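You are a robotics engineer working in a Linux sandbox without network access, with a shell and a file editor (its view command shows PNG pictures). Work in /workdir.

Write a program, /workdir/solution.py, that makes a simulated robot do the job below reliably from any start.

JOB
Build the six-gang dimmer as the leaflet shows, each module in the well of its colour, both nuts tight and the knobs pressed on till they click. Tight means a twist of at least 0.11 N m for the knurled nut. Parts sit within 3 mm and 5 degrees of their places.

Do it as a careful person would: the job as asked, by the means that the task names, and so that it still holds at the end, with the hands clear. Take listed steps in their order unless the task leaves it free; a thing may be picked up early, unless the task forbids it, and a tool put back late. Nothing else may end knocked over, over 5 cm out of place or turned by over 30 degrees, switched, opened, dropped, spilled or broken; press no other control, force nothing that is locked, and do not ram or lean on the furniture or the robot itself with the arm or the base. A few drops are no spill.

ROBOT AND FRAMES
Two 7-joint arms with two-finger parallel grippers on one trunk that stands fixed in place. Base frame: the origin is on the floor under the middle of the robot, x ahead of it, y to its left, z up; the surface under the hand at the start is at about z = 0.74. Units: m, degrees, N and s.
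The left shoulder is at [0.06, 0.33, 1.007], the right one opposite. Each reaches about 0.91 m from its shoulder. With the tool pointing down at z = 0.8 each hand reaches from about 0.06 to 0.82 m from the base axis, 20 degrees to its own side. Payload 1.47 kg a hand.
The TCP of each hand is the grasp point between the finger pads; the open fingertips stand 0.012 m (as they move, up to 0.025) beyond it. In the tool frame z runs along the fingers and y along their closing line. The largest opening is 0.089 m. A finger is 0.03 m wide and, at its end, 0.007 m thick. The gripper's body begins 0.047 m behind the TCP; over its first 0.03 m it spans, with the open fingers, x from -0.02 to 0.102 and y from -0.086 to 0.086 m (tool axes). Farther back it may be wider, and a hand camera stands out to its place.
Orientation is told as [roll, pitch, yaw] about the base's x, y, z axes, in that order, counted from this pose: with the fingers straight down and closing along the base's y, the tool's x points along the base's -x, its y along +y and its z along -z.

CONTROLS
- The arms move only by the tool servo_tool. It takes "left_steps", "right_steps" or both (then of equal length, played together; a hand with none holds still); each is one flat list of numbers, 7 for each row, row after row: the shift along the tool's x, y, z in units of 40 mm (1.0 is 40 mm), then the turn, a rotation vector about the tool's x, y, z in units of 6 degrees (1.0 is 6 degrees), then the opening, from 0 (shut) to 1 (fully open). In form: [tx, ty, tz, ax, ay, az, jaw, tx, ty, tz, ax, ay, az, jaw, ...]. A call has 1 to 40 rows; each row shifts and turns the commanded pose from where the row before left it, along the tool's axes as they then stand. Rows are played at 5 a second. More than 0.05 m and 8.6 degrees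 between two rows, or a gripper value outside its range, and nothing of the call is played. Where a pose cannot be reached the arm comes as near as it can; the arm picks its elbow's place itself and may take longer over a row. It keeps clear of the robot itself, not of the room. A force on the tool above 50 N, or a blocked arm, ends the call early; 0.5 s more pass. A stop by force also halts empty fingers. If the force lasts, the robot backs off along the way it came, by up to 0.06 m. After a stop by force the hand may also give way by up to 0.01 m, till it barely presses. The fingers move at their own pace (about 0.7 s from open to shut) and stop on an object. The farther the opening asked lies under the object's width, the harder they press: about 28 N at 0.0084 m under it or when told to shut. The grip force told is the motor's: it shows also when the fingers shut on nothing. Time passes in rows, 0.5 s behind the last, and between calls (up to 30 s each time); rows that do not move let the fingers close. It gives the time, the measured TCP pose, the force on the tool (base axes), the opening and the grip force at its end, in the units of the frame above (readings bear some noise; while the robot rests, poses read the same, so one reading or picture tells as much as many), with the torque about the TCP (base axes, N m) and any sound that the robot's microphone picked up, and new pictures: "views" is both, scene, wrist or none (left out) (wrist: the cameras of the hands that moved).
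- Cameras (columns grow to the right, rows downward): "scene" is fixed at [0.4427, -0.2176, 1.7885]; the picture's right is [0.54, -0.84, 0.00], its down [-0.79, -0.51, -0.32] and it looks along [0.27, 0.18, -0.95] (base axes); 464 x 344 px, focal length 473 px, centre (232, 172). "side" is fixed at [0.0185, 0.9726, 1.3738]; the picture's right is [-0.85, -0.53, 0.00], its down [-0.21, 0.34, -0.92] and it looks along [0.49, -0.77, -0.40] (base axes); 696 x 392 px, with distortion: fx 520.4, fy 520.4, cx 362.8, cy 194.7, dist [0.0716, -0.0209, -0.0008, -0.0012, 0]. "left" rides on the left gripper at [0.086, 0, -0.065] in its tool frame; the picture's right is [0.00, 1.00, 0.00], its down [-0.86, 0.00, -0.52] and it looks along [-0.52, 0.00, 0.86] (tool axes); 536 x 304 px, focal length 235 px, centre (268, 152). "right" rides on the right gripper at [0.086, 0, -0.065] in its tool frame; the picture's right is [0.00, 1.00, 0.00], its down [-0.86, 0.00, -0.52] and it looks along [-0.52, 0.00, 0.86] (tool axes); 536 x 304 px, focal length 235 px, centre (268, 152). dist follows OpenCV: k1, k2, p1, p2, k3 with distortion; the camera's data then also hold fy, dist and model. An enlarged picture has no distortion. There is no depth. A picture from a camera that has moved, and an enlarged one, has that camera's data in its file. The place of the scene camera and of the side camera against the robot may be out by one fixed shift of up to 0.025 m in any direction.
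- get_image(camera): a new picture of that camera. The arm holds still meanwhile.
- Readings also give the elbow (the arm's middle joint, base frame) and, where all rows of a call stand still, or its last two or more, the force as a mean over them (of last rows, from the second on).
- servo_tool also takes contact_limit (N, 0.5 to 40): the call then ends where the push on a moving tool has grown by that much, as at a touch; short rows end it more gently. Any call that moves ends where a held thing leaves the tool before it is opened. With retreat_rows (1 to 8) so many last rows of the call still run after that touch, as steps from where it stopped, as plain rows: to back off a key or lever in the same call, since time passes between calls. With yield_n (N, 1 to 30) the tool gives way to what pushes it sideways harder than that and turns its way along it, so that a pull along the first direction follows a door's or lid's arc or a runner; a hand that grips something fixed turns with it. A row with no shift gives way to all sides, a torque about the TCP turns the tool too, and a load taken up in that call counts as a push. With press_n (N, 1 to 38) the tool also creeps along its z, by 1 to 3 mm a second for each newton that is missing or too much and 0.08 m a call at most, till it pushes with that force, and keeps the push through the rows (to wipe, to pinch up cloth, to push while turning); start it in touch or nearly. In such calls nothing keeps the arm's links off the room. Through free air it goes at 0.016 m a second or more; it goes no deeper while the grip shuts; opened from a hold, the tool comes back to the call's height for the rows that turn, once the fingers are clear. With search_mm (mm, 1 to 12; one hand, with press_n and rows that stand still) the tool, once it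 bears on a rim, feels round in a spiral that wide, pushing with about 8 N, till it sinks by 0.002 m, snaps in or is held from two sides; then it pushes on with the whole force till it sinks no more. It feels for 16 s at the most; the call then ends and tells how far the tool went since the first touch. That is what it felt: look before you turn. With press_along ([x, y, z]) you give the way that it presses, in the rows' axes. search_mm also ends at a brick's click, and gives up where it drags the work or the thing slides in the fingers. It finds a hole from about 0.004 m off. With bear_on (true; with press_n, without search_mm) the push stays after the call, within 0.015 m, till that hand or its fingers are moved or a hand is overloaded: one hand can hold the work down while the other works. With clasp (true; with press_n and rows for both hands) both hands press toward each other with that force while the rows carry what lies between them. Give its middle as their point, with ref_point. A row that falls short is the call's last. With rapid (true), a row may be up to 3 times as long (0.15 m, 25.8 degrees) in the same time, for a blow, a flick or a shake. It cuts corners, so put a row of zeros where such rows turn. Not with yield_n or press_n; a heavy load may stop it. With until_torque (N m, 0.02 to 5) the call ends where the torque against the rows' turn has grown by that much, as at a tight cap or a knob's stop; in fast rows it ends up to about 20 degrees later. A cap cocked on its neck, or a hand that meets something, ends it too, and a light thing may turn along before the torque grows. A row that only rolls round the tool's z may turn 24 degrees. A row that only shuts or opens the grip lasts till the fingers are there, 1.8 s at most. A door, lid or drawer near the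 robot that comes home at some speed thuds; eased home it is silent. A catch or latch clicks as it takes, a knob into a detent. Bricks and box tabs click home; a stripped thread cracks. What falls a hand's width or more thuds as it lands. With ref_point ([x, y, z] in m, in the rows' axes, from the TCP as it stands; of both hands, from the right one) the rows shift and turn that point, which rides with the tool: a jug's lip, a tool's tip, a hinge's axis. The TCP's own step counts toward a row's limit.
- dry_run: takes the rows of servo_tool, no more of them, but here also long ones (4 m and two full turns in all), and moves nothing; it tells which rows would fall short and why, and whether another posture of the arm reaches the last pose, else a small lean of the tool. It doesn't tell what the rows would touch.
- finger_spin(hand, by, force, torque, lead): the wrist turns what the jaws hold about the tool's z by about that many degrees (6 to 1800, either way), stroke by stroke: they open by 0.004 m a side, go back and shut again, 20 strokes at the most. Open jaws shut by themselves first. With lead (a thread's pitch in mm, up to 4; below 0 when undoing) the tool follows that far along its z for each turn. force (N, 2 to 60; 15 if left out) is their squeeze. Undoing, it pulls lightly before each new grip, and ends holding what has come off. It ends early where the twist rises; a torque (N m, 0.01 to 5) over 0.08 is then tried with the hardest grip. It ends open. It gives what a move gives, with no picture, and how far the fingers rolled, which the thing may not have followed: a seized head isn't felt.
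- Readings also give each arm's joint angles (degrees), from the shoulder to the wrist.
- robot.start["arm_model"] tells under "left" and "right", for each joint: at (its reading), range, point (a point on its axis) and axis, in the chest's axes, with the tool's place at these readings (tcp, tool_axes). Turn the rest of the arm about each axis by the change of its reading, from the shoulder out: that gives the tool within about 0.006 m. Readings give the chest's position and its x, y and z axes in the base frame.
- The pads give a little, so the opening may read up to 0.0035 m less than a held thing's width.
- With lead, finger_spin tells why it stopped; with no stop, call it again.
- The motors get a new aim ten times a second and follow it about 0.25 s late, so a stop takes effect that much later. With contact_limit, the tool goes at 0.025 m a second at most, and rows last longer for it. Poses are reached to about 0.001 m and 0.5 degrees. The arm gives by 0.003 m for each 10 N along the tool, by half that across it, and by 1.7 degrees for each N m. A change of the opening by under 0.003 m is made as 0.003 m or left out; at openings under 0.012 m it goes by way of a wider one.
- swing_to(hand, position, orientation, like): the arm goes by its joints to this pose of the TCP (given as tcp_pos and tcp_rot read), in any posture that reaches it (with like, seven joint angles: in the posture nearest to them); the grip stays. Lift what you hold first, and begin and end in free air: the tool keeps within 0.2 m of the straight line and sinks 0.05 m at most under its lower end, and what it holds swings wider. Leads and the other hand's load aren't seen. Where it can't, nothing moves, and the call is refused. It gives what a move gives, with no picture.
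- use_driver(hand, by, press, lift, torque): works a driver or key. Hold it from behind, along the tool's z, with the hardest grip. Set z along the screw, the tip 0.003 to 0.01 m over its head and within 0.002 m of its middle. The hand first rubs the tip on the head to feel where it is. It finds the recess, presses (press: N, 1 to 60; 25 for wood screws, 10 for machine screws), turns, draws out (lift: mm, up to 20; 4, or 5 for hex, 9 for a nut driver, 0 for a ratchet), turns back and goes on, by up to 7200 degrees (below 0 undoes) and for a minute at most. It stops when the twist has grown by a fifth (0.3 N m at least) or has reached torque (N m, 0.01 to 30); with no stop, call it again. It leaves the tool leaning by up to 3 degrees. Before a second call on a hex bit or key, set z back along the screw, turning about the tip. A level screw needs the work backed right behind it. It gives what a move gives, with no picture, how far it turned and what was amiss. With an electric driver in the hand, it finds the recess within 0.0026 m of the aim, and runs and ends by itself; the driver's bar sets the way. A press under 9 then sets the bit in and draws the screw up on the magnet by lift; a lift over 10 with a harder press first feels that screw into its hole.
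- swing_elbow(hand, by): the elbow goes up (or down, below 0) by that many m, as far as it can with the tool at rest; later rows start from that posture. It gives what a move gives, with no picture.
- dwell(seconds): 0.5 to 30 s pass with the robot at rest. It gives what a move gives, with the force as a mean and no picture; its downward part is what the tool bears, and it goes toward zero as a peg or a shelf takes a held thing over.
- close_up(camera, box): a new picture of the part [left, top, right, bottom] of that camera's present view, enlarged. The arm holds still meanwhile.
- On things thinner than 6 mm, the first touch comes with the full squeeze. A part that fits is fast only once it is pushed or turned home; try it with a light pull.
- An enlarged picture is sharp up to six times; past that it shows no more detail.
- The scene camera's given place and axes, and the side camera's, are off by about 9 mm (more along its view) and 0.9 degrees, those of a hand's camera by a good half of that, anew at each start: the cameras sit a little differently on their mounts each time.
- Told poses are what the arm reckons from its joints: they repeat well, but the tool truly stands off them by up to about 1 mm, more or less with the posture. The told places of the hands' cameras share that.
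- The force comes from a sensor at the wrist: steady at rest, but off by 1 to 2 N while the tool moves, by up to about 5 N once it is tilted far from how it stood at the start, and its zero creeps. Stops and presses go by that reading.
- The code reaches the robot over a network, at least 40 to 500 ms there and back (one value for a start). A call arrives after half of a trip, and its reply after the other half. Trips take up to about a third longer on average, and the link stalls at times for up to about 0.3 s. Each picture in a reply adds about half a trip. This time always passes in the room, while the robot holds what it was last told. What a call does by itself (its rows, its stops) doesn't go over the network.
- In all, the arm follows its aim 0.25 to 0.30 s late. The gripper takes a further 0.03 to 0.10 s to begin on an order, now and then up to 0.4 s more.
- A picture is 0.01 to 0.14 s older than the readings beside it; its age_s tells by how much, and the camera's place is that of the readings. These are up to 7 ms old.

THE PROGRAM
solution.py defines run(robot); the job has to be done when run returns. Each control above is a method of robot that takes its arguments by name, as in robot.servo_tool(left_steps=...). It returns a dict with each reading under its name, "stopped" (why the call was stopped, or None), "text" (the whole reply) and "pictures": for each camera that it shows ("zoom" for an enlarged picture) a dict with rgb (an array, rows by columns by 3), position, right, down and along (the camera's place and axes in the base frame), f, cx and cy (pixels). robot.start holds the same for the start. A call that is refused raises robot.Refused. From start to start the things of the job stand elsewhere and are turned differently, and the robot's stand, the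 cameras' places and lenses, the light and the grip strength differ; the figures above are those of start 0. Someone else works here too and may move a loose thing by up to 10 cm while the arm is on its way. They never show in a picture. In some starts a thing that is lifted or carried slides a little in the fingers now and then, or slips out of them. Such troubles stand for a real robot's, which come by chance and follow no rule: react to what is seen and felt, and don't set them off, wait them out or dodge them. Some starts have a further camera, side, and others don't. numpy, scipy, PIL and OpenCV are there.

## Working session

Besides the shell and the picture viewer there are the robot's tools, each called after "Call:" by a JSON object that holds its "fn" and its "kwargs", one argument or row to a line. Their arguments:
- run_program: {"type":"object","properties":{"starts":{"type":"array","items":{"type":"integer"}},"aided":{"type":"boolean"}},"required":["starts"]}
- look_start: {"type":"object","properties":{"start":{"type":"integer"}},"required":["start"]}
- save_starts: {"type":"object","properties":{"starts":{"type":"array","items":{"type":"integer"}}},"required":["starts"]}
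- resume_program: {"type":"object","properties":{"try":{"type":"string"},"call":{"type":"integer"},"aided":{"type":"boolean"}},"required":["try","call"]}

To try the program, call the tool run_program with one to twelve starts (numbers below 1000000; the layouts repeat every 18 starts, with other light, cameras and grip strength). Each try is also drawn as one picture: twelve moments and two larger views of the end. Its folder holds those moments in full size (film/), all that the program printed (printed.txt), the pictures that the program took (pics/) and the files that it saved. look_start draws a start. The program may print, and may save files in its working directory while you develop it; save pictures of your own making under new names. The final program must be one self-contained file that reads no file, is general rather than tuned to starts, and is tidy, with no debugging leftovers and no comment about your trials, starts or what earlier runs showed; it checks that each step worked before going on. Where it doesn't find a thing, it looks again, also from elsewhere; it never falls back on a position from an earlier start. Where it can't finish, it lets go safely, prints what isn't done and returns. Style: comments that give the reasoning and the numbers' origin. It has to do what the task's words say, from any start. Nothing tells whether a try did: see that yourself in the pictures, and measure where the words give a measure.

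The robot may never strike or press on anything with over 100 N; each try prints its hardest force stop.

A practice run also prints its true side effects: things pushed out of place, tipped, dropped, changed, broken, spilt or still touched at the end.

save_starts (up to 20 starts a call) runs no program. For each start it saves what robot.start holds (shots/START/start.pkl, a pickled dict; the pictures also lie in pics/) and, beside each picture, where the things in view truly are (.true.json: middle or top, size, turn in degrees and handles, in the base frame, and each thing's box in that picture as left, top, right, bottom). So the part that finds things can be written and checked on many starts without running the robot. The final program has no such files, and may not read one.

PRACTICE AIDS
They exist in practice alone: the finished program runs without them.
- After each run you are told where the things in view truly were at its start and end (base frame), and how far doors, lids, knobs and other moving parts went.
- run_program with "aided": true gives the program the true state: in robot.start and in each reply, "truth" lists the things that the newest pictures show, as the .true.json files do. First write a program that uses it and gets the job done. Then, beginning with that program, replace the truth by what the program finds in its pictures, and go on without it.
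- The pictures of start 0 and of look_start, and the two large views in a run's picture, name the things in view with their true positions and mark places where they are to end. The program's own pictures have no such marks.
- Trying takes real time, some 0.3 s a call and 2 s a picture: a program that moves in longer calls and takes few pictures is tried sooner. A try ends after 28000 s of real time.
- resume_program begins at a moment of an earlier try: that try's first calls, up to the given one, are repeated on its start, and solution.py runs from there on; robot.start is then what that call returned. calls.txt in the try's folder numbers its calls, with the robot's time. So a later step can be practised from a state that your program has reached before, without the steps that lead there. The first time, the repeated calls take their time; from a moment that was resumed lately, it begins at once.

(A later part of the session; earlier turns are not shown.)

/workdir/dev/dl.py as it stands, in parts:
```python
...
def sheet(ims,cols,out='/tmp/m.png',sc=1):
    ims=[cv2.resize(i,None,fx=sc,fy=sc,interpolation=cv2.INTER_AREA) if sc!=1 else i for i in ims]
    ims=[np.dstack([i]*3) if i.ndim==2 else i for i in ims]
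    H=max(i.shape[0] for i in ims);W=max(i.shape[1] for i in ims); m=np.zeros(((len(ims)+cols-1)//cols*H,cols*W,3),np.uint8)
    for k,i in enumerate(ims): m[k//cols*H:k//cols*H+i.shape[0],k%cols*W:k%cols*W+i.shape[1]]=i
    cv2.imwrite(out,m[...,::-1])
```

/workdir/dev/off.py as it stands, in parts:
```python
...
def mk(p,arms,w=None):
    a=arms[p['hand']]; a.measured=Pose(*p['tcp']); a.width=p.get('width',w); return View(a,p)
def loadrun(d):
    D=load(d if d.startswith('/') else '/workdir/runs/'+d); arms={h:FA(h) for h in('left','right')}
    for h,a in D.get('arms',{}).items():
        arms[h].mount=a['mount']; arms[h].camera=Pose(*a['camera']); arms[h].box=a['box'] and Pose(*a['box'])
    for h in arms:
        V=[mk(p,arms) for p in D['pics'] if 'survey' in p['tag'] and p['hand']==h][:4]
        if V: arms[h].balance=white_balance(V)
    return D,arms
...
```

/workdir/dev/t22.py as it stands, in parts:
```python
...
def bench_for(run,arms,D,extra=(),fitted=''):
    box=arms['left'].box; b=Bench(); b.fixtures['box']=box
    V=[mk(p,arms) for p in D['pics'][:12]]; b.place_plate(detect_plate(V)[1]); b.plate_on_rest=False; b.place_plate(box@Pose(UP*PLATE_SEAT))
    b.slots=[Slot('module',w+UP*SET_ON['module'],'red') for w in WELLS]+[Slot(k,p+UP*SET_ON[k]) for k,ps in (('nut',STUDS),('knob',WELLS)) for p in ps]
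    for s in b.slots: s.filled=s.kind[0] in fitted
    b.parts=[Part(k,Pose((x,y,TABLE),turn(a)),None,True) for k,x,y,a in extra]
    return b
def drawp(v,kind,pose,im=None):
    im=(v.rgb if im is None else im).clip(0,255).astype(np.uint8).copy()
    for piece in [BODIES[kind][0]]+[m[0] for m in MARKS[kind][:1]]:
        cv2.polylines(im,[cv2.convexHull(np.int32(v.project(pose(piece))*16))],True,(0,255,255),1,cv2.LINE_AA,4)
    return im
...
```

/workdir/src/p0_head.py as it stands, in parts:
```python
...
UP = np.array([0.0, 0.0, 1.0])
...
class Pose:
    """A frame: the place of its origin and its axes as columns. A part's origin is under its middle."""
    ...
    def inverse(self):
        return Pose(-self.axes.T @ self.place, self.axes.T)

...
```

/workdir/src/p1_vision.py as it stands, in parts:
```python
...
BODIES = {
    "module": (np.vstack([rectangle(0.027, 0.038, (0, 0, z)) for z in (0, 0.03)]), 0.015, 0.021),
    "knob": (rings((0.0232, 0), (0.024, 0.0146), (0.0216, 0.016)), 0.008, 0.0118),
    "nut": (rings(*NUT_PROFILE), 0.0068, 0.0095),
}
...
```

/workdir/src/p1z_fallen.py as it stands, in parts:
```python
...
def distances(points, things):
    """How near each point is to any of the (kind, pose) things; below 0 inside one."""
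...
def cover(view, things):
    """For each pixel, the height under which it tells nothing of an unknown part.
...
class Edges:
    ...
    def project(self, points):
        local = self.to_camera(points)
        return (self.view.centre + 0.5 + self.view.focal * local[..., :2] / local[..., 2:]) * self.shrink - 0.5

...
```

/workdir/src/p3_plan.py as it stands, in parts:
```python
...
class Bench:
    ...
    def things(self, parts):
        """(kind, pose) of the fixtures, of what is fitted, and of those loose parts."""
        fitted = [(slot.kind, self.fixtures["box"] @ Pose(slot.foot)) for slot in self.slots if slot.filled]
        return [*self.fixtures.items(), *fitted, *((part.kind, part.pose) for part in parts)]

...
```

```bash
cd /workdir; sed -n 1,300p src/p4_job.py
```

```text
from p3_plan import *

# ----------------------------------------------------------------------------------- the job

# Heights from the wells' floors: where a part's foot comes to rest when set on, and where it
# would stop if it missed (a well's wall, a stud's tip, a shaft's tip).
SET_ON = {"module": -0.0005, "nut": 0.038, "knob": 0.035}
ENTRY = {"module": 0.009, "nut": 0.0417, "knob": 0.045}


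class Job:
    def __init__(self, robot):
        self.link = Link(robot)
        self.arms = [Arm(self.link, name) for name in ("left", "right")]
        self.bench = Bench()
        self.surveys = 0
        self.plate_fitted = False
        self.in_doubt = False         # a part has gone astray, or is not where it should be
        self.mishap = np.zeros(3)     # where the hand was at the last setback
        self.leads = []               # areas still to be searched for a missing part
        self.idle_steps = 0           # since a part was last fitted

    # --- getting about

    def nearest_arm(self, place):
        return min(self.arms, key=lambda arm: apart(arm.shoulder, place) + 0.1 * arm.parked)

    def rise(self, arm):
        """Straight up, till the fingers and what they hold pass over everything, a part perched on others too."""
        tops = [part.pose(HULLS[part.kind])[:, 2].max() + 0.008 for part in self.bench.parts]
        lift = max(CARRY_HEIGHT, *tops, 0) - arm.lowest(arm.aim)
        if lift > 0.004:
            arm.move(arm.aim.raised(lift), step=0.015)

    def travel(self, arm, target, again=True):
        """To a pose above the kit, round the leaflet if need be, with the other arm out of the way."""
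        for other in self.arms:
            if other is not arm and not other.parked:
                self.park(other)
        if arm.folded and not arm.held:
            self.park(arm)
        self.rise(arm)
        arm.parked = False
        for back in (0, 0.05, 0.1, 0.15, 0.2):
            corners = [Pose(pose.place - (back, 0, 0), pose.axes) for pose in (arm.aim, target)]
            if all(self.bench.leaflet_distances(pose(HAND_BODY)).min() > 0.002 for pose in arm.path(*corners)[1:-1]):
                break
        try:
            arm.move(target, via=corners if back else ())
        except OutOfReach:      # a wrist that has turned over costs reach; the plate would slide out in a swing
            if not again or (arm.held and arm.load == "plate"):
                raise
            self.park(arm)
            self.travel(arm, target, again=False)

    def park(self, arm):
        """Well up, as a swing may sink by 50 mm, and then aside in the plain posture."""
        if not arm.parked and arm.aim.place[2] < 1.0:
            self.rise(arm)
            with contextlib.suppress(OutOfReach):
                arm.move(arm.within_reach(Pose(arm.aim.place - (max(0, arm.aim.place[0] - 0.6), 0, 0), arm.aim.axes).raised(0.08)))
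        arm.swing(Pose((0.42, 0.45 * arm.side, 1.0), tool_axes(0)))
        arm.parked = True

    def look(self, arm, place, facing, lean, where):
        """Bring the hand to where it has `place` at that point of its own frame, or as near as it can."""
        axes = tool_axes(facing, lean)
        pose = arm.within_reach(Pose(place - axes @ where, axes))
        while self.bench.leaflet_distances(pose(HAND_BODY)).min() < 0.002:
            pose = Pose(pose.place - (0.02, 0, 0), axes)
        self.travel(arm, pose)

    def look_round(self, arm, place, radius):
        """Enlarged views of a place: from the near side, from above, and from beyond it to the left and right.

        At the plate's edge all four are taken from its outer side, to see under it.
        """
        arm.opening, facing, views = FULL_OPENING, arm.outward(place), []
        way, beyond = self.bench.plate_edge(place)
        offsets = np.array([(-0.14, 0, 0), (0, 0, 0), (0.06, 0.13, 0), (0.06, -0.13, 0)])
        if -0.02 < beyond < 0.035:
            offsets = 0.55 * offsets + 0.1 * way @ turn(facing)
        for offset in offsets:
            lean = min(45, CAMERA_PITCH - math.degrees(math.atan2(offset[0], 0.2)))
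            self.look(arm, place + turn(facing) @ offset + UP * 0.2, facing, lean, arm.camera.place)
            views.append(arm.view(place, radius))
        return views

    # --- finding things

    def survey(self):
        """Wide views of all the table from straight above; each survey takes other viewpoints."""
        shift_x, shift_y = ((0, 0), (0.08, 0.1), (0.04, -0.09))[self.surveys % 3]
        self.surveys += 1
        views = []
        for arm in self.arms:
            arm.opening = 0.02
            for x, y in ((0.41, 0.15), (0.57, 0.14), (0.73, 0.12), (0.73, 0.4), (0.57, 0.41), (0.41, 0.42)):
                place = (min(x + shift_x, 0.76), arm.side * (y + shift_y), 1.0)
                self.travel(arm, arm.within_reach(Pose(place, tool_axes(0, CAMERA_PITCH))))
                views.append(arm.view())
        return views

    def calibrate(self, arm, box):
        """Find the camera's mount error and the box together, from views all round the hand's axis."""
        arm.opening, sightings = 0.06, []
        for roll, lean, depth in ((0, CAMERA_PITCH, 0.13), (100, 0, 0.14), (100, 0, 0.24), (20, 0, 0.14),
                                  (-110, 0, 0.24), (-60, 0, 0.22), (-60, 0, 0.13)):
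            self.look(arm, box.place, arm.outward(box.place) + arm.side * roll, lean, (0, 0, depth))
            view = arm.view(box.place, 0.085)
            score, rough = detect_box(view)
            if score > 0.05:
                rough = Pose(rough.place, turn(box.yaw + wrap(rough.yaw - box.yaw, 180)))
                pose, quality = fit("box", view, rough, (0.01, 0.01, 0.01, 0.02, 0.02, 0.1), 0.008)
                if quality > GOOD_FIT["box"]:
                    sightings.append((view, pose))
        if len(sightings) < 5:
            raise Setback("the box is not seen well enough")
        mount, box, unexplained = solve_mount(sightings, box)
        if unexplained > 0.0008:
            raise Setback("the views of the box disagree")
        arm.mount, arm.box = mount, box
        return [view for view, _ in sightings]

    def learn_bench(self):
        """Find the box and the colours of its wells, the plate, the leaflet and the parts."""
        bench = self.bench
        for arm in self.arms:
            self.park(arm)
        views = self.survey()
        for arm in self.arms:
            arm.balance = white_balance([view for view in views if view.arm is arm])
        score, plate = max((detect_plate([view]) for view in views), key=lambda found: found[0])
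        if score < 0.4:
            raise Setback("the plate is not in view")
        bench.leaflet = detect_leaflet(views, plate)
        boxes = [found for found in map(detect_box, views) if apart(found[1].place, plate.place) > 0.1]
        score, box = max(boxes, key=lambda found: found[0], default=(0, None))
        if score < 0.08:
            raise Setback("the box is not in view")
        box_views = [view for arm in self.arms[::-1] for view in self.calibrate(arm, box)]
        colours = [max(COLOURS, key=lambda name: sum(
            sample(view.colour(name), view.project(view.arm.box(well))[None, None]).item() for view in box_views))
            for well in WELLS]
        for arm in self.arms:
            arm.match_readings([view for view in views + box_views if view.arm is arm])
        # Now that the cameras are calibrated the same pictures give true places.
        plate = detect_plate(views)[1]
        bench.fixtures["box"] = self.arms[0].box
        bench.place_plate(plate)
        bench.leaflet, bench.table = detect_leaflet(views, plate), detect_table(views)
        for view in views:
            bench.note(view)
        for part in bench.parts:      # nothing has fallen yet, so all stand upright
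            part.sure = True
        bench.slots = [Slot("module", well + UP * SET_ON["module"], colour) for well, colour in zip(WELLS, colours)]
        bench.slots += [Slot(kind, place + UP * SET_ON[kind]) for kind, places in (("nut", STUDS), ("knob", WELLS)) for place in places]
        self.in_doubt = bool(bench.missing())

    def sits(self, arm, slot):
        """Whether an enlarged picture shows the slot's part upright at its place."""
        seat = slot.seat(arm, 0)
        if slot.kind == "module":
            view = arm.view(seat((0, 0, 0.03)), 0.03)
            pose, quality = fit("module", view, seat, (0.003, 0.003, 0.004, 0.03, 0.03, 0.05), 0.004)
            rim = view.project(pose(rectangle(0.0225, 0.015, (0, 0, 0.03))))
            # One that is caught on the walls stands 9 mm too high, or tilted.
            return quality > GOOD_FIT["module"] and np.linalg.norm(pose.place - seat.place) < 0.004 and pose.tilt < 4 \
                and slot.colour == max(COLOURS, key=lambda name: sample(view.colour(name), rim[None]).sum())
        view = arm.view(seat((0, 0, 0.01)), 0.03)
        starts = [seat] if slot.kind == "knob" else [seat, seat.raised(PLATE_SEAT - SET_ON["nut"])]
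        fits = [fit(slot.kind, view, start, (0.003, 0.003, 0, 0, 0, 0), 0.004) for start in starts]
        return any(quality > GOOD_FIT[slot.kind] and apart(pose.place, seat.place) < 0.003 for pose, quality in fits)

    def open_slots(self, kind):
        return [slot for slot in self.bench.slots if slot.kind == kind and not slot.done]

    def check_slots(self, slots):
        """See which of the slots hold their part; an empty one is looked at from three sides."""
        arm = self.nearest_arm(self.bench.fixtures["box"].place)
        arm.opening = 0.06
        for slot in slots:
            slot.filled = False
        for roll in (0, 90, -90):
            # A part that has twice failed to go home sits badly, however it looks: it has to come off again.
            empty = [slot for slot in slots if not slot.filled and slot.attempts < 2]
            if empty:
                self.look(arm, arm.box((0, 0, 0.03)), arm.outward(arm.box.place) + roll, 0, (0.02, 0, 0.13))
            for slot in empty:
                slot.filled = self.sits(arm, slot)
                slot.done = slot.filled and slot.kind == "module"

    def take_stock(self):
        """Find out anew where everything is."""
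        bench = self.bench
        self.check_slots(self.open_slots(self.stage()))
        views = self.survey()
        if not self.plate_fitted:
            heights = [REST_HEIGHT] if bench.plate_on_rest else TABLE + np.arange(0.006, 0.07, 0.008)
            score, plate = max((detect_plate(views, height) for height in heights), key=lambda found: found[0])
            if score > 0.4:
                bench.place_plate(plate)
        bench.recount(views)
        # The wide views do not show what lies on or close by the box and the rest, nor all that rolls about.
        # Last come the plate's edges, under which a part can hide.
        areas = [bench.fixtures["box"].place, bench.fixtures["rest"].place]
        areas += [self.mishap] * bool(self.mishap.any() and min(apart(area, self.mishap) for area in areas) > 0.06)
        edges = bench.fixtures["plate"](np.array(ROUND[::6]) * PLATE_SIZE / 2)
        self.leads = [np.append(area[:2], TABLE + 0.03) for group in (edges, areas)
                      for area in sorted(group, key=lambda area: -apart(area, self.mishap))]
        self.in_doubt = False

    def search(self):
        """Look for the missing parts: closely at something that may be one, or else over the next area."""
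        bench = self.bench
        unsure = [part for part in bench.parts if not part.sure]
        if unsure:
            bench.parts.remove(unsure[-1])
        place, radius = (unsure[-1].middle, 0.028) if unsure else (self.leads.pop(), 0.11)
        views = self.look_round(self.nearest_arm(place), place, radius + 0.02)
        for kind, colour in bench.missing():
            score, pose = locate(kind, colour, views, place, radius, bench.things(part for part in bench.parts if part.sure))
            # From afar a hint will do; and the longer nothing turns up, the weaker a match is worth a try.
            if score > CERTAIN[kind] * (1 - self.idle_steps / 300 if unsure else 0.72):
                bench.parts.append(Part(kind, pose, colour, sure=bool(unsure)))
        if not bench.missing():
            bench.parts, self.leads = [part for part in bench.parts if part.sure], []

    def inspect(self, plan):
        """Look at the part from near by, and at its neighbours: someone may have moved any of them."""
        arm, part = plan.arm, plan.part
        arm.opening = plan.grip.opening
        self.look(arm, part.place, arm.facing(plan.tool), min(plan.lean, 35), (0.02, 0, 0.12))
        self.bench.note(arm.view())
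        view = arm.view(part.place + UP * 0.015, 0.036)
        module = part.kind == "module"
        starts = [part.pose] + ([match_module(view, part.colour, part.place)[1]] if module else [])
        fits = [fit(part.kind, view, start, (0.005, 0.005, 0, 0, 0, 0.1 * module), 0.005) for start in starts]
        pose, quality = max(fits, key=lambda found: found[1])
        if quality < GOOD_FIT[part.kind]:
            part.sure = False
            raise Setback(f"no {part.kind} stands at {np.round(part.place[:2], 2)}")
        part.pose, part.slant = pose, 0.0

    # --- handling

    def take(self, plan):
        arm, grip, part = plan.arm, plan.grip, plan.part
        arm.opening = grip.opening
        with self.bench.trying(plan):
            self.travel(arm, plan.tool.raised(CARRY_HEIGHT - TABLE))
            if arm.folded:      # it unfolds more safely while the hand is empty
                self.travel(arm, plan.tool.raised(CARRY_HEIGHT - TABLE))
            part.sure = False
            if arm.touch(plan.tool, limit=5, step=0.004) and arm.measured.place[2] > plan.tool.place[2] + 0.002:
                raise Setback(f"the fingers met something beside the {part.kind}")
            arm.set_jaws(grip.width - 0.01)       # 8.4 mm under its width give the full squeeze
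            if not grip.width - 0.004 < arm.width < grip.width + 0.002:
                raise Setback(f"the fingers did not find the {part.kind}")
        x, _, z = arm.measured.inverse()(part.place)      # the fingers have centred it along y
        arm.held, arm.load = Pose((x, plan.held.place[1], z), plan.held.axes), part.kind
        self.bench.parts.remove(part)
        self.in_doubt = True      # till the part is known to be in its new place
        if part.stands:
            self.see_held(arm, (0.003, 0.0003, 0, 0, 0, 0))
        way, depth = self.bench.overhang(part)
        if depth > -0.001:
            arm.move(Pose(arm.aim.place + way * (depth + 0.005) + UP * 0.001, arm.aim.axes), step=0.005)

    def release(self, arm, room=0.007):
        arm.held = None
        arm.set_jaws(arm.width + room)
        self.rise(arm)

    def set_down(self, plan, taker):
        """Put the held part on a free spot of the table."""
        arm, part = plan.arm, plan.part
        tool = self.bench.free_spot(plan, taker)
        self.travel(arm, tool.raised(CARRY_HEIGHT - TABLE + 0.01 * (not part.stands)))
        if not arm.touch(tool.raised(0.008), step=0.004):
            arm.touch(tool.raised(-0.004), limit=3)
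        pose = tool @ arm.held
        self.release(arm, 0.012)
        self.bench.parts.append(Part(part.kind, pose, part.colour, sure=part.stands and pose.tilt < 1))
        self.in_doubt = False

    def see_held(self, arm, spread, reach=0.005):
        """Look how the part sits in the fingers; gives how much lower that is than was thought."""
        expected = arm.measured @ arm.held
        view = arm.view(expected((0, 0, 0.012)), 0.07 if arm.load == "plate" else 0.028)
        pose, quality = fit(arm.load, view, expected, spread, reach)
        if quality < 0.4:
            return 0.0
        arm.held = arm.measured.inverse() @ pose
        return expected.place[2] - pose.place[2]

    def insert(self, plan):
        """Set the held part into its well, or onto its stud or shaft."""
        arm, kind = plan.arm, plan.slot.kind
        seat, lead_in = plan.slot.seat(arm, plan.landing), ENTRY[kind] - SET_ON[kind]
```

```bash
cd /workdir; sed -n 301,600p src/p4_job.py
```

```text
        tool = seat @ arm.held.inverse()
        self.travel(arm, tool.raised(CARRY_HEIGHT - seat.place[2]))
        if kind == "nut":
            # The arm's own reckoning cannot tell 3.7 mm of lead-in for sure: feel the plate beside the stud first.
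            beside = Pose(tool.place + 0.016 * heading(bearing(arm.box.place - seat.place)), tool.axes)
            arm.move(beside.raised(lead_in + 0.008), step=0.015)
            tool = tool.raised(arm.land(beside.raised(PLATE_SEAT - SET_ON[kind] - 0.005)) - 0.005)
            arm.move(arm.aim.raised(0.014), step=0.007)
            arm.move(tool.raised(lead_in + 0.004))
        else:
            arm.touch(tool.raised(lead_in + 0.004), step=0.004)
        height = arm.land(tool.raised(-0.004)) - 0.004
        # The hand's height misleads if the part has slid in the fingers, on the way or under the push.
        sliding = (0, 0.0003, 0.005 * (kind != "nut"), 0, 0, 0)
        if height > lead_in / 2:
            height -= self.see_held(arm, sliding, 0.009)
        if height > lead_in / 2:      # it stands on the rim
            rim = arm.measured.place[2]
            arm.press(8, search_mm=4)
            height -= rim - arm.measured.place[2] + self.see_held(arm, sliding, 0.009)
        if height > lead_in / 2:
            raise Setback(f"the {kind} does not go in")

    def feel_top(self, arm, place, facing, lean):
        """Set the shut fingertips on the top expected at `place`; gives how much higher it is."""
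        tool = Grip(0, 0, lean, shift=0.015 * (lean / 45 - 1) * (lean > 0)).at(place, facing)
        self.travel(arm, tool.raised(CARRY_HEIGHT - place[2] + 0.004))
        arm.set_jaws(0)
        if not arm.touch(tool.raised(-0.005), limit=3, step=0.0015):
            raise Setback("nothing is felt where the part was set on")
        return arm.measured.place[2] - tool.place[2]

    def seat_module(self, plan):
        self.release(plan.arm, 0.006)
        if not self.sits(plan.arm, plan.slot):
            raise Setback(f"no {plan.slot.colour} module is seen in its well")

    def tighten_nut(self, plan):
        """Run the nut down its 5.5 mm of thread (some seven turns) and tighten it."""
        arm = plan.arm
        face = plan.slot.seat(arm, plan.landing).raised(PLATE_SEAT - SET_ON["nut"])
        low = face @ Grip(0.018, 0.0025).tool
        if not arm.held:
            arm.opening = plan.grip.opening
            self.travel(arm, low.raised(CARRY_HEIGHT - face.place[2]))
            arm.touch(low)
        arm.held, total, tight = None, 0, False
        while not tight and total < 3600:
            # The job asks for 0.11 N m; a weak grip that slips under 0.13 may still bring up a little more than that.
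            rolled, tight = arm.spin(900 if total else 360, 0.13 if total < 2900 else 0.115)
            total += max(rolled, 90)
            # The hand lags behind the sinking nut, so go on with the fingertips just over the plate.
            arm.touch(low, step=0.001)
        if not tight:
            raise Setback("the nut does not get tight")
        arm.spin(60, 0.17)      # for a margin; the pads slip at about this twist
        if abs(self.feel_top(arm, face((0, 0, 0.0135)), face.yaw, 0)) > 0.0025:
            raise Setback("the nut is not down on the plate")

    def click_knob(self, plan):
        """The click takes about 18 N, at which the knob slides in the grip: so push on its top."""
        arm = plan.arm
        top = plan.slot.seat(arm, plan.landing).raised(0.016)
        heard = len(self.link.sounds)
        if arm.held:
            self.release(arm)
        self.feel_top(arm, top.place, top.yaw, plan.lean)
        for force in (26, 36):
            arm.press(force, rows=8)
            if any("thud" not in sound for sound in self.link.sounds[heard:]):
                return
        raise Setback("the knob does not click")

    def finish(self, plan):
        """Make fast the part that is set on."""
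        self.in_doubt = True
        plan.slot.attempts += 1
        {"module": self.seat_module, "nut": self.tighten_nut, "knob": self.click_knob}[plan.slot.kind](plan)
        plan.slot.filled = plan.slot.done = True
        self.in_doubt = False
        self.rise(plan.arm)

    def fetch(self, parts, slots):
        """Bring the handiest of the standing parts into one of the slots, or else to a better place."""
        plan = self.bench.best(plan for arm in self.arms for part in parts for plan in fetching_plans(arm, part, slots))
        if plan is None:
            if any(self.rescue(part) for part in parts):      # hemmed in: any hold will do to get it out
                return
            self.in_doubt = True
            raise Setback("no part that is needed can be taken")
        arm, part = plan.arm, plan.part
        with self.bench.trying(plan):
            self.inspect(plan)
        plan = self.bench.best(fetching_plans(arm, part, slots))
        if plan is None:
            raise Setback(f"there is no room to grip the {part.kind}")
        self.take(plan)
        if not plan.slot:
            own = [slot for slot in slots if slot.takes(part)]
            takers = [each for each in self.arms if any(landings(each, grip, own) for grip in GRIPS[part.kind])]
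            self.set_down(plan, arm if arm in takers or not takers or plan.lean > 20 else takers[0])
            return
        try:
            self.insert(plan)
        except Setback:
            if arm.holding:
                self.set_down(plan, arm)
                self.bench.parts[-1].sure, self.in_doubt = False, True      # it, or its slot, is not as it was thought
            raise
        plan.slot.attempts = 0
        self.finish(plan)

    def draw_out(self, part):
        """Pull a part from under the plate's edge with the shut fingertips on its top, 2 mm clear of that edge."""
        way, beyond = self.bench.plate_edge(part.middle)
        top = np.append(part.middle[:2], part.pose(HULLS[part.kind])[:, 2].max()) + way * (0.017 - beyond)
        arm, facing = min(itertools.product(self.arms, (bearing(way), bearing(-way))),
                          key=lambda each: each[0].effort(Grip(0, 0).at(top + way * 0.03, each[1])))
        part.sure = False
        self.feel_top(arm, top, facing, 0)
        arm.play(arm.path(arm.aim, Pose(arm.aim.place + way * 0.03, arm.aim.axes), 0.003), press_n=3)
        arm.doubt_aim()
        self.rise(arm)
        part.pose = Pose(part.place + way * 0.022, part.pose.axes)      # one that rolls goes half as far as one that slides

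    def rescue(self, part):
        """Get a fallen part onto the open table, as upright as may be; tells whether there was a way."""
        sheltered = self.bench.overhang(part)[1] > -0.012
        # Its pose is known to some 2 mm and the fingers come down by touch, so even a grip that seems to graze is worth a try.
        plan = self.bench.best((plan for arm in self.arms for plan in righting_plans(arm, part)), 0.002 if sheltered else -0.002)
        if plan:
            self.take(plan)
            self.set_down(plan, plan.arm)
        elif sheltered:
            self.draw_out(part)
        part.stuck = not (plan or sheltered)
        return not part.stuck

    def fit_next(self, kind):
        """One step on with that kind of part."""
        slots = self.open_slots(kind)
        loose = [slot for slot in slots if slot.filled]
        if loose:
            plans = [Plan(effort + grip.cost, arm, None, grip, None, None, grip.lean, slot, landing) for arm in self.arms
                     for grip in GRIPS[kind] for effort, slot, landing in landings(arm, grip, loose)]
            self.finish(min(plans, key=lambda plan: plan.cost))
        else:
            stuck = [(part.kind, part.pose) for part in self.bench.parts if part.stuck]
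            slots = [slot for slot in slots if distances(slot.seat(self.arms[0], 0)([UP * 0.01]), stuck) > 0.02]
            self.fetch([part for part in self.bench.standing() if any(slot.takes(part) for slot in slots)], slots)

    # --- the plate

    def see_plate(self, arm, facing):
        """The plate's full pose, from a new look at where it was last."""
        last = self.bench.fixtures["plate"]
        arm.opening = 0.053
        self.look(arm, last.place, facing, 45, (-0.043, 0, 0.15))
        # With the shafts in them its holes stand out little, so where it was last is tried as well.
        for start in (detect_plate([arm.view()], last.place[2])[1], last):
            view = arm.view(start.place, 0.11)
            start = Pose(start.place, turn(facing + wrap(start.yaw - facing, 180)))
            pose, quality = fit("plate", view, start, (0.005, 0.005, 0.005, 0.01, 0.01, 0.1))
            for _ in range(2):
                if quality < 0.6:     # it may lie aslant
                    start, aslant = fit("plate", view, start, (0.01, 0.01, 0.015, 0.2, 0.2, 0.1), 0.012)
                    pose, quality = (start, aslant) if aslant > quality else (pose, quality)
            if quality > GOOD_FIT["plate"]:
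                self.bench.place_plate(pose)
                return pose
        raise Setback("the plate is not where it was")

    def carry_plate(self, arm, plate, seat):
        def tool_over(height):
            return plate @ PLATE_GRIP.at(UP * height, 0)

        self.travel(arm, tool_over(0.008).raised(max(0.027, CARRY_HEIGHT - plate.place[2])))
        if not arm.touch(tool_over(0.008), step=0.004):
            arm.settle(tool_over(0.008))
        # The corners bottom in the holes 6.2 mm deep; they need a little play there to close in.
        if not arm.touch(tool_over(-0.004), limit=2.5, step=0.001) or arm.measured.place[2] > tool_over(0.002).place[2]:
            raise Setback("the fingers did not find the plate's holes")
        arm.move(arm.aim.raised(0.0012))
        arm.set_jaws(0.04)
        if not 0.044 < arm.width < 0.051:
            raise Setback("the fingers did not grip the plate")
        arm.held, arm.load, self.bench.plate_on_rest = arm.measured.inverse() @ plate, "plate", False
        arm.move(arm.aim.raised(max(0.02, CARRY_HEIGHT + 0.011 - arm.lowest(arm.aim))), step=0.01)
        self.travel(arm, seat.raised(0.045) @ arm.held.inverse())
        self.see_held(arm, (0.002, 0.002, 0.002, 0.03, 0.03, 0.03))
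        # The corners meet the middle shafts' tips 17.5 mm over the seat; from there the plate drops onto the studs.
        tool = seat.raised(0.0185) @ arm.held.inverse()
        if not arm.touch(tool, step=0.003):
            arm.settle(tool)
        self.bench.place_plate(seat)
        self.release(arm, 0.005)

    def fit_plate(self):
        """Look where the plate is; then carry it over the shafts, or help it down, or find it seated."""
        bench = self.bench
        # First clear away what it would overhang.
        near = [part for part in bench.standing() if abs(bench.fixtures["box"].inverse()(part.place)[:2]).max() < PLATE_SIZE / 2 + 0.018]
        if near:
            self.fetch(near, [])
            return
        self.in_doubt = True
        plan = bench.best(plan for arm in self.arms for plan in plate_plans(arm, bench.fixtures["plate"]))
        if plan is None:
            raise Setback("the plate lies where no grip reaches it")
        arm = plan.arm
        with bench.trying(plan):
            plate = self.see_plate(arm, arm.facing(plan.tool))
            seat = arm.box @ Pose(UP * PLATE_SEAT, turn(plan.landing))
            height = plate.place[2] - seat.place[2]
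            if apart(plate.place, seat.place) > 0.005 or abs(wrap(plate.yaw - seat.yaw, 180)) > 6 or height > 0.013:
                self.carry_plate(arm, plate, seat)
            elif height > 0.0045 or plate.tilt > 2:      # caught on a stud's tip
                self.feel_top(arm, plate.place, plate.yaw, 0)
                arm.press(8, search_mm=4)
                self.rise(arm)
            else:
                bench.place_plate(seat)
                self.plate_fitted = True
        self.in_doubt = self.plate_fitted and bool(bench.missing())      # it may have hidden a part

    # --- the whole

    def stage(self):
        """What the leaflet has next, or None when all is fitted."""
        for kind in ("module", "plate", "nut", "knob"):
            if not self.plate_fitted if kind == "plate" else self.open_slots(kind):
                return kind
        return None

    def step(self):
        """Know where everything is, then pick up what has fallen, and only then build on."""
        bench = self.bench
        fallen = [part for part in bench.parts if part.sure and not part.stands and not part.stuck]
        if not bench.slots:
            self.learn_bench()
        elif self.in_doubt:
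            self.take_stock()
        elif bench.missing() and (self.leads or not all(part.sure for part in bench.parts)):
            self.search()
        elif fallen:
            self.rescue(max(fallen, key=lambda part: part.middle[2]))
        elif self.stage() == "plate":
            self.fit_plate()
        else:
            self.fit_next(self.stage())

    def let_go(self, arm):
        """Lower what the hand still holds till something bears it, open, and lift the hand clear."""
        if arm.holding:
            with contextlib.suppress(Setback):
                arm.touch(arm.aim.raised(TABLE - 0.002 - arm.lowest(arm.aim)), step=0.004)
        with contextlib.suppress(Setback):
            self.release(arm)

    def unfitted(self):
        names = [" ".join(filter(None, (slot.colour, slot.kind))) for slot in self.bench.slots if not slot.done]
        return names + ["faceplate"] * (not self.plate_fitted) if self.bench.slots else ["everything"]

    def build(self):
        # A fallen part takes some ten steps to find and to right; after eight times as many there is no hope.
        while self.unfitted() and self.idle_steps < 80:
            before = self.unfitted()
            try:
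                self.step()
            except Setback as setback:
                print(f"{self.link.readings['time_s']:.0f} s: {setback}")
                for arm in self.arms:
                    if not arm.parked:
                        self.mishap = arm.measured.place
                        self.let_go(arm)
            self.idle_steps = self.idle_steps + 1 if self.unfitted() == before else 0
        for arm in self.arms:
            with contextlib.suppress(Setback):
                self.park(arm)
        print("Not fitted: " + ", ".join(self.unfitted()) if self.unfitted() else "The dimmer is built.")


def run(robot):
    Job(robot).build()
```

```bash
cd /workdir/dev; cat t26.py; echo -----; cat t22.py; echo -----; cat t25.py; echo ----; cat ed.py; cat build.py
```

```text
from t22 import *
ims=[]
for run,I in (('037_start112',(86,94,102,287,369)),('037_start251',(69,)),('037_start111',(181,382,390)),('036_start113',(159,))):
  D,arms=loadrun(run); b=bench_for(run,arms,D,[],'')
  for i in I:
    V=[mk(p,arms) for p in D['pics'][i:i+4]]; L=D['pics'][i]['located'][0]; old=Pose(*L['pose']); c=old(UP*.008)
    s,q=locate(L['kind'],None,V,c,0.028,b.things([])); print(i,L['kind'],'%.2f %.2f'%(L['score'],s),old.axes[:,2],q.axes[:,2],np.round(q(UP*.008)*1000))
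    for v in V:
        u=np.int32(np.clip(v.project(c),90,(446,214))); ims.append(drawp(v,L['kind'],q)[u[1]-90:u[1]+90,u[0]-90:u[0]+90])
sheet(ims,8,sc=1.1)
-----
from off import *
import time,re
def bench_for(run,arms,D,extra=(),fitted=''):
    box=arms['left'].box; b=Bench(); b.fixtures['box']=box
    V=[mk(p,arms) for p in D['pics'][:12]]; b.place_plate(detect_plate(V)[1]); b.plate_on_rest=False; b.place_plate(box@Pose(UP*PLATE_SEAT))
    b.slots=[Slot('module',w+UP*SET_ON['module'],'red') for w in WELLS]+[Slot(k,p+UP*SET_ON[k]) for k,ps in (('nut',STUDS),('knob',WELLS)) for p in ps]
    for s in b.slots: s.filled=s.kind[0] in fitted
    b.parts=[Part(k,Pose((x,y,TABLE),turn(a)),None,True) for k,x,y,a in extra]
    return b
def drawp(v,kind,pose,im=None):
    im=(v.rgb if im is None else im).clip(0,255).astype(np.uint8).copy()
    for piece in [BODIES[kind][0]]+[m[0] for m in MARKS[kind][:1]]:
        cv2.polylines(im,[cv2.convexHull(np.int32(v.project(pose(piece))*16))],True,(0,255,255),1,cv2.LINE_AA,4)
    return im
M=[('module',.783,.056,133),('module',.643,-.078,-179),('module',.723,.076,-93),('knob',.652,.181,0),("knob",.46,-.022,0),("nut",.54,-.081,0)]
cases=[('037_start111',M,'',[(267,'knob',(.643,.014),.11),(322,'nut',(.51,.06),.028),(382,'nut',(.513,.06),.028),(390,'nut',(.51,.06),.028),(394,'nut',(.51,.06),.028),(438,'knob',(.611,.071),.11),(426,'knob',(.61,-.034),.028)]),
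 ('037_start251',[],'',[(96,'knob',(.646,.024),.028)]),
 ('036_start251',[("knob",.597,-.0175,0),("knob",.712,.415,0)],'mnk',[(360,'knob',(.61,.12),.11),(503,'knob',(.61,.12),.11),(559,'knob',(.59,.032),.028),(364,'knob',(.597,.354),.11),(425,'knob',(.603,.317),.028)]),
 ('036_start112',[('knob',.7023,.058,0)],'mnk',[(296,'knob',(.592,.189),.11),(300,'knob',(.61,.1),.028),(312,'knob',(.61,.02),.11)])]
if __name__=='__main__':
  ims=[]
  for run,extra,fitted,L in cases:
    D,arms=loadrun(run); b=bench_for(run,arms,D,extra,fitted)
    for i,kind,near,r in L:
        V=[mk(p,arms) for p in D['pics'][i:i+4]]; t=time.time()
        s,p=locate(kind,None,V,np.array(near),r,b.things(b.parts))
        print(run,i,kind,'%.2f'%s,np.round(p(UP*BODIES[kind][1])*1000),'tilt %.0f'%p.tilt,'was %.2f'%D['pics'][i]['located'][0]['score'],'%.1fs'%(time.time()-t),flush=True)
        ims+=[drawp(v,kind,p) for v in V]
  for k in range(0,len(ims),32): sheet(ims[k:k+32],4,sc=0.7); import shutil; shutil.copy('/tmp/m.png','/tmp/m%d.png'%(k//32))
-----
from t22 import *
import glob,os,pickle
from multiprocessing import Pool
cv2.setNumThreads(1)
def one(run):
    try: D,arms=loadrun(run)
    except Exception: return []
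    out=[]
    for i,p in enumerate(D['pics']):
        for L in p.get('located',[]):
            kind=L['kind']; old=Pose(*L['pose']); c=old(UP*BODIES[kind][1]); V=[mk(q,arms) for q in D['pics'][i:i+4]]
            if L['score']<CERTAIN[kind]*0.9 or V[1].scale(c)<1500: continue
            b=bench_for(run,arms,D,[],'' if kind=='module' else 'm')
            if kind=='module': b.fixtures['plate']=b.fixtures['rest']
            t=time.time(); s,q=locate(kind,L['colour'],V,c+(0.004,-0.005,0),0.028,b.things([]))
            ang=np.degrees(np.arccos(np.clip(q.axes[:,2]@old.axes[:,2],-1,1))); d=np.linalg.norm(q(UP*BODIES[kind][1])-c)*1000
            out.append(dict(run=run,i=i,kind=kind,so=L['score'],s=s,d=d,ang=ang,c=c,tilt=(old.tilt,q.tilt),t=time.time()-t,ims=[drawp(v,kind,q)[40:264,150:386] for v in V]+[drawp(v,kind,old)[40:264,150:386] for v in V] if d>2 or ang>12 or s<CERTAIN[kind] else None))
    return out
if __name__=='__main__':
    runs=[os.path.basename(r) for pat in sys.argv[1:] for r in sorted(glob.glob('../runs/'+pat+'_*'))]
    with Pool(2) as P: R=[x for o in P.imap(one,runs) for x in o]
    pickle.dump(R,open('/tmp/R.pkl','wb'))
    for kind in CERTAIN:
        K=[r for r in R if r['kind']==kind]; print(kind,len(K),'same',sum(r['ims'] is None for r in K),'t %.1f'%np.mean([r['t'] for r in K]),'old',np.percentile([r['so'] for r in K],[0,10,50]),'new',np.percentile([r['s'] for r in K],[0,10,50]))
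    for r in R:
        if r['ims']: print(r['run'],r['i'],r['kind'],'%.2f>%.2f d %.1f ang %.0f'%(r['so'],r['s'],r['d'],r['ang']),np.round(r['c']*1000),np.round(r['tilt']))
----
H='/workdir/src/p0_head.py'; V='/workdir/src/p1_vision.py'; A='/workdir/src/p2_arm.py'; P='/workdir/src/p3_plan.py'; J='/workdir/src/p4_job.py'
def sub(path,old,new):
    s=open(path).read(); assert s.count(old)==1,(path,old[:80],s.count(old)); open(path,'w').write(s.replace(old,new))
def between(path,start,end,new):
    s=open(path).read(); assert s.count(start)==1,(start,s.count(start)); a=s.index(start); b=s.index(end,a) if end else len(s); open(path,'w').write(s[:a]+new+s[b:])
F='/workdir/src/p1z_fallen.py'
"""build.py [dev [extra.py]] : joins src/p*.py into solution.py"""
import sys,glob,re
parts=[re.sub(r'^from p\d\w* import \*\n','',open(f).read(),flags=re.M).strip('\n') for f in sorted(glob.glob('/workdir/src/p*.py'),key=lambda f:f.replace('p1z','p1_z'))]
s='\n\n\n'.join(parts)+'\n'
if len(sys.argv)>1:
    s+='\n\n'+open('/workdir/dev/hooks.py').read()
    for f in sys.argv[2:]: s+='\n\n'+open(f).read()
open('/workdir/solution.py','w').write(s); compile(s,'solution.py','exec'); print(len(s.split('\n')),'lines')
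```

```bash
cd /workdir/dev; cat off.py; time python t26.py
```

```text
import sys; sys.path.insert(0,'/workdir/src'); sys.path.insert(0,'/workdir/dev')
from p4_job import *; from dl import *
np.set_printoptions(precision=2,suppress=True,linewidth=200)
KIND={'dimmer module':'module','knurled nut':'nut','dimmer knob':'knob','faceplate':'plate'}
class FA(Arm):
    measured=None; width=0.02
    def __init__(s,name):
        s.name=name; s.side=1 if name=='left' else -1; s.shoulder=np.array([0.06,0.33*s.side,1.007]); s.mount=np.zeros(6); s.balance=np.ones(3); s.box=None; s.parked=False; s.held=None
def mk(p,arms,w=None):
    a=arms[p['hand']]; a.measured=Pose(*p['tcp']); a.width=p.get('width',w); return View(a,p)
def loadrun(d):
    D=load(d if d.startswith('/') else '/workdir/runs/'+d); arms={h:FA(h) for h in('left','right')}
    for h,a in D.get('arms',{}).items():
        arms[h].mount=a['mount']; arms[h].camera=Pose(*a['camera']); arms[h].box=a['box'] and Pose(*a['box'])
    for h in arms:
        V=[mk(p,arms) for p in D['pics'] if 'survey' in p['tag'] and p['hand']==h][:4]
        if V: arms[h].balance=white_balance(V)
    return D,arms
def draw(v,kind,pose,img=None,col=(0,255,255)):
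    im=(v.rgb if img is None else img).clip(0,255).astype(np.uint8).copy(); P,N,_=outline(v,SHAPES[kind][1],pose)
    for u in v.project(pose(P)): cv2.circle(im,(int(u[0]*16),int(u[1]*16)),14,col,-1,cv2.LINE_AA,4)
    return im
86 knob 0.67 0.71 [ 1.   -0.06  0.  ] [ 1.    0.02 -0.  ] [419. -34. 752.]
94 knob 0.74 0.74 [ 0.69 -0.72  0.  ] [ 0.67 -0.75  0.  ] [407. -43. 752.]
102 knob 0.76 0.75 [ 1.   -0.03 -0.  ] [ 1.   -0.06 -0.  ] [393. -42. 752.]
287 knob 0.70 0.40 [-1.   -0.01  0.  ] [ 0.04 -1.   -0.08] [533.  69. 758.]
369 knob 0.66 0.64 [ 0.85  0.53 -0.  ] [ 0.79  0.61 -0.  ] [526. -42. 752.]
69 knob 0.72 0.46 [ 0.06 -0.99  0.08] [ 0. -1. -0.] [613.  18. 752.]
181 nut 0.44 0.37 [-0.16 -0.84  0.51] [-0.83  0.01 -0.55] [520. 106. 776.]
382 nut 0.35 0.83 [-0.02  1.   -0.  ] [ 1.   -0.04  0.  ] [516.  61. 749.]
390 nut 0.37 0.82 [ 0.99  0.11 -0.  ] [-0.11  0.98 -0.16] [528.  66. 754.]
159 nut 0.44 0.84 [0.97 0.25 0.  ] [-0.98 -0.19  0.  ] [575. 205. 749.]
real	1m6.737s
user	1m8.267s
sys	0m1.572s
```

View /tmp/m.png

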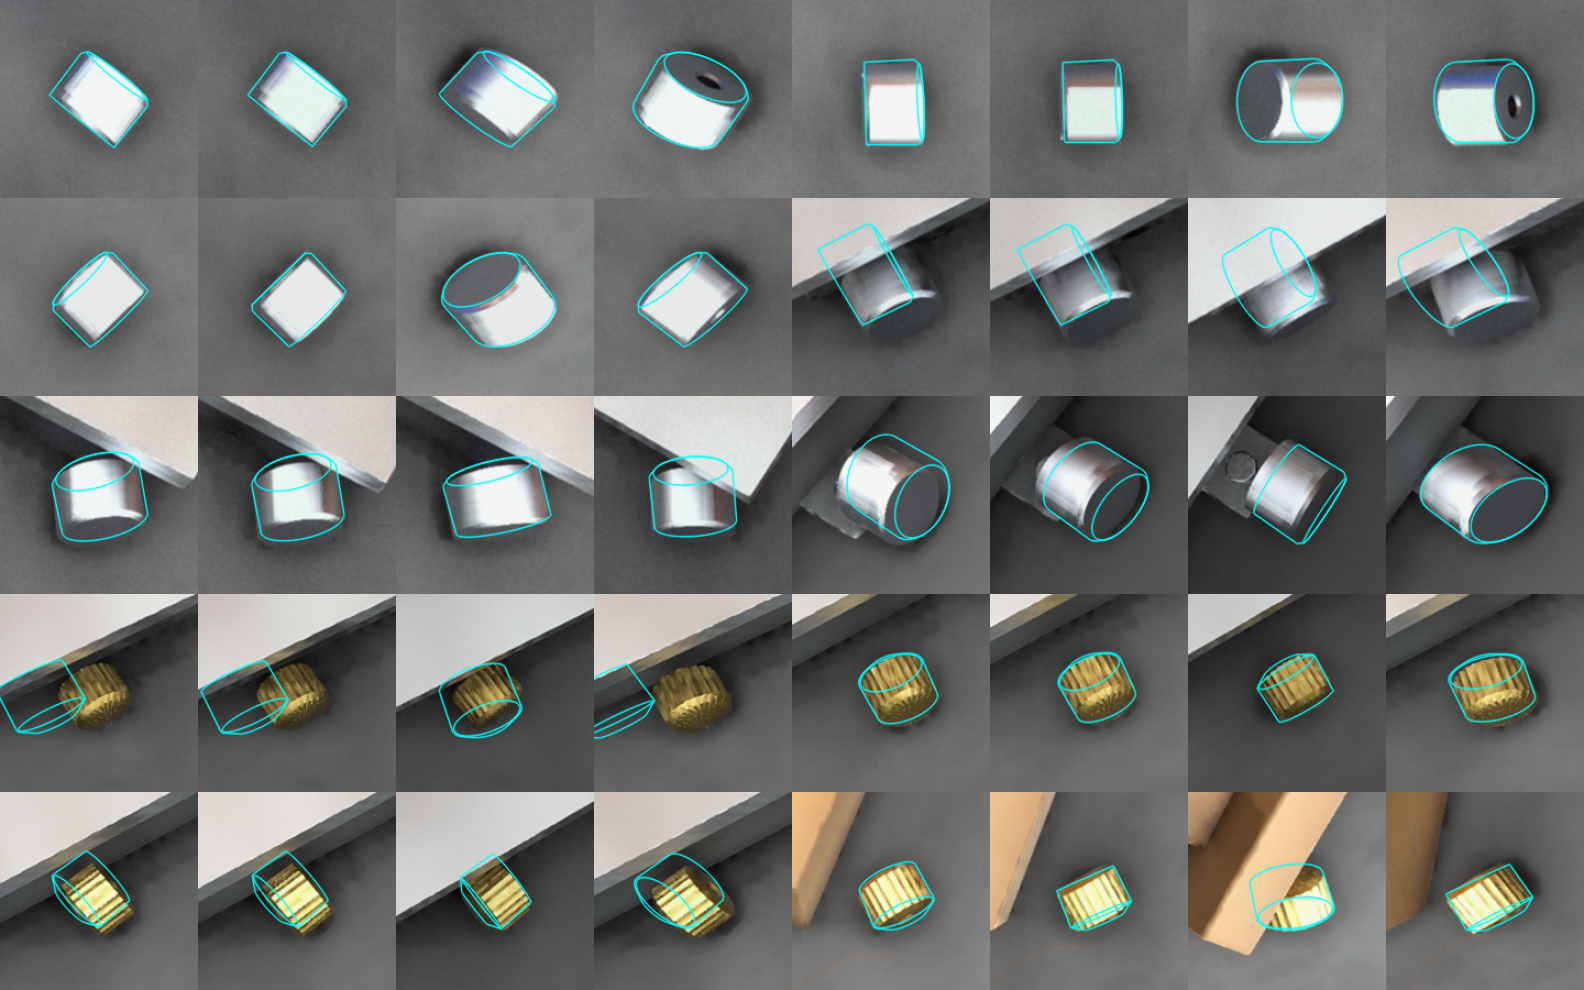

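```bash
cd /workdir/dev; cat > t28.py <<'E'
from t22 import *
ims=[]
for run,I in (('037_start112',(86,94,287,369)),('037_start251',(69,)),('037_start111',(181,382,390))):
  D,arms=loadrun(run); b=bench_for(run,arms,D,[],'')
  for i in I:
    V=[mk(p,arms) for p in D['pics'][i:i+4]]; L=D['pics'][i]['located'][0]; old=Pose(*L['pose']); c=old(UP*.008); kind=L['kind']
    box=b.fixtures['box']; print(i,kind,'in box',np.round(box.inverse()(c)*1000),'room',np.round(1000*distances(old(BODIES[kind][0]),b.things([])).min(),1))
    for v in V:
        u=np.int32(np.clip(v.project(c),90,(446,214))); im=drawp(v,kind,old); cv=cover(v,b.things([])); im[cv>8]=im[cv>8]//2+(100,0,0); m=(cv>c[2])&(cv<8); im[m]=im[m]//2+(0,0,100)
        ims.append(im[u[1]-90:u[1]+90,u[0]-90:u[0]+90])
sheet(ims,8,sc=1.1)
E
python t28.py
```

```text
86 knob in box [-55. 192.   8.] room 102.5
94 knob in box [-63. 204.   8.] room 110.0
287 knob in box [46. 85.  8.] room -6.5
369 knob in box [-62.  84.   8.] room 2.9
69 knob in box [-99.  -1.   4.] room 0.3
181 nut in box [26. 84.  7.] room -8.7
382 nut in box [-5. 97.  5.] room 17.1
390 nut in box [-6. 81.  5.] room 6.1
```

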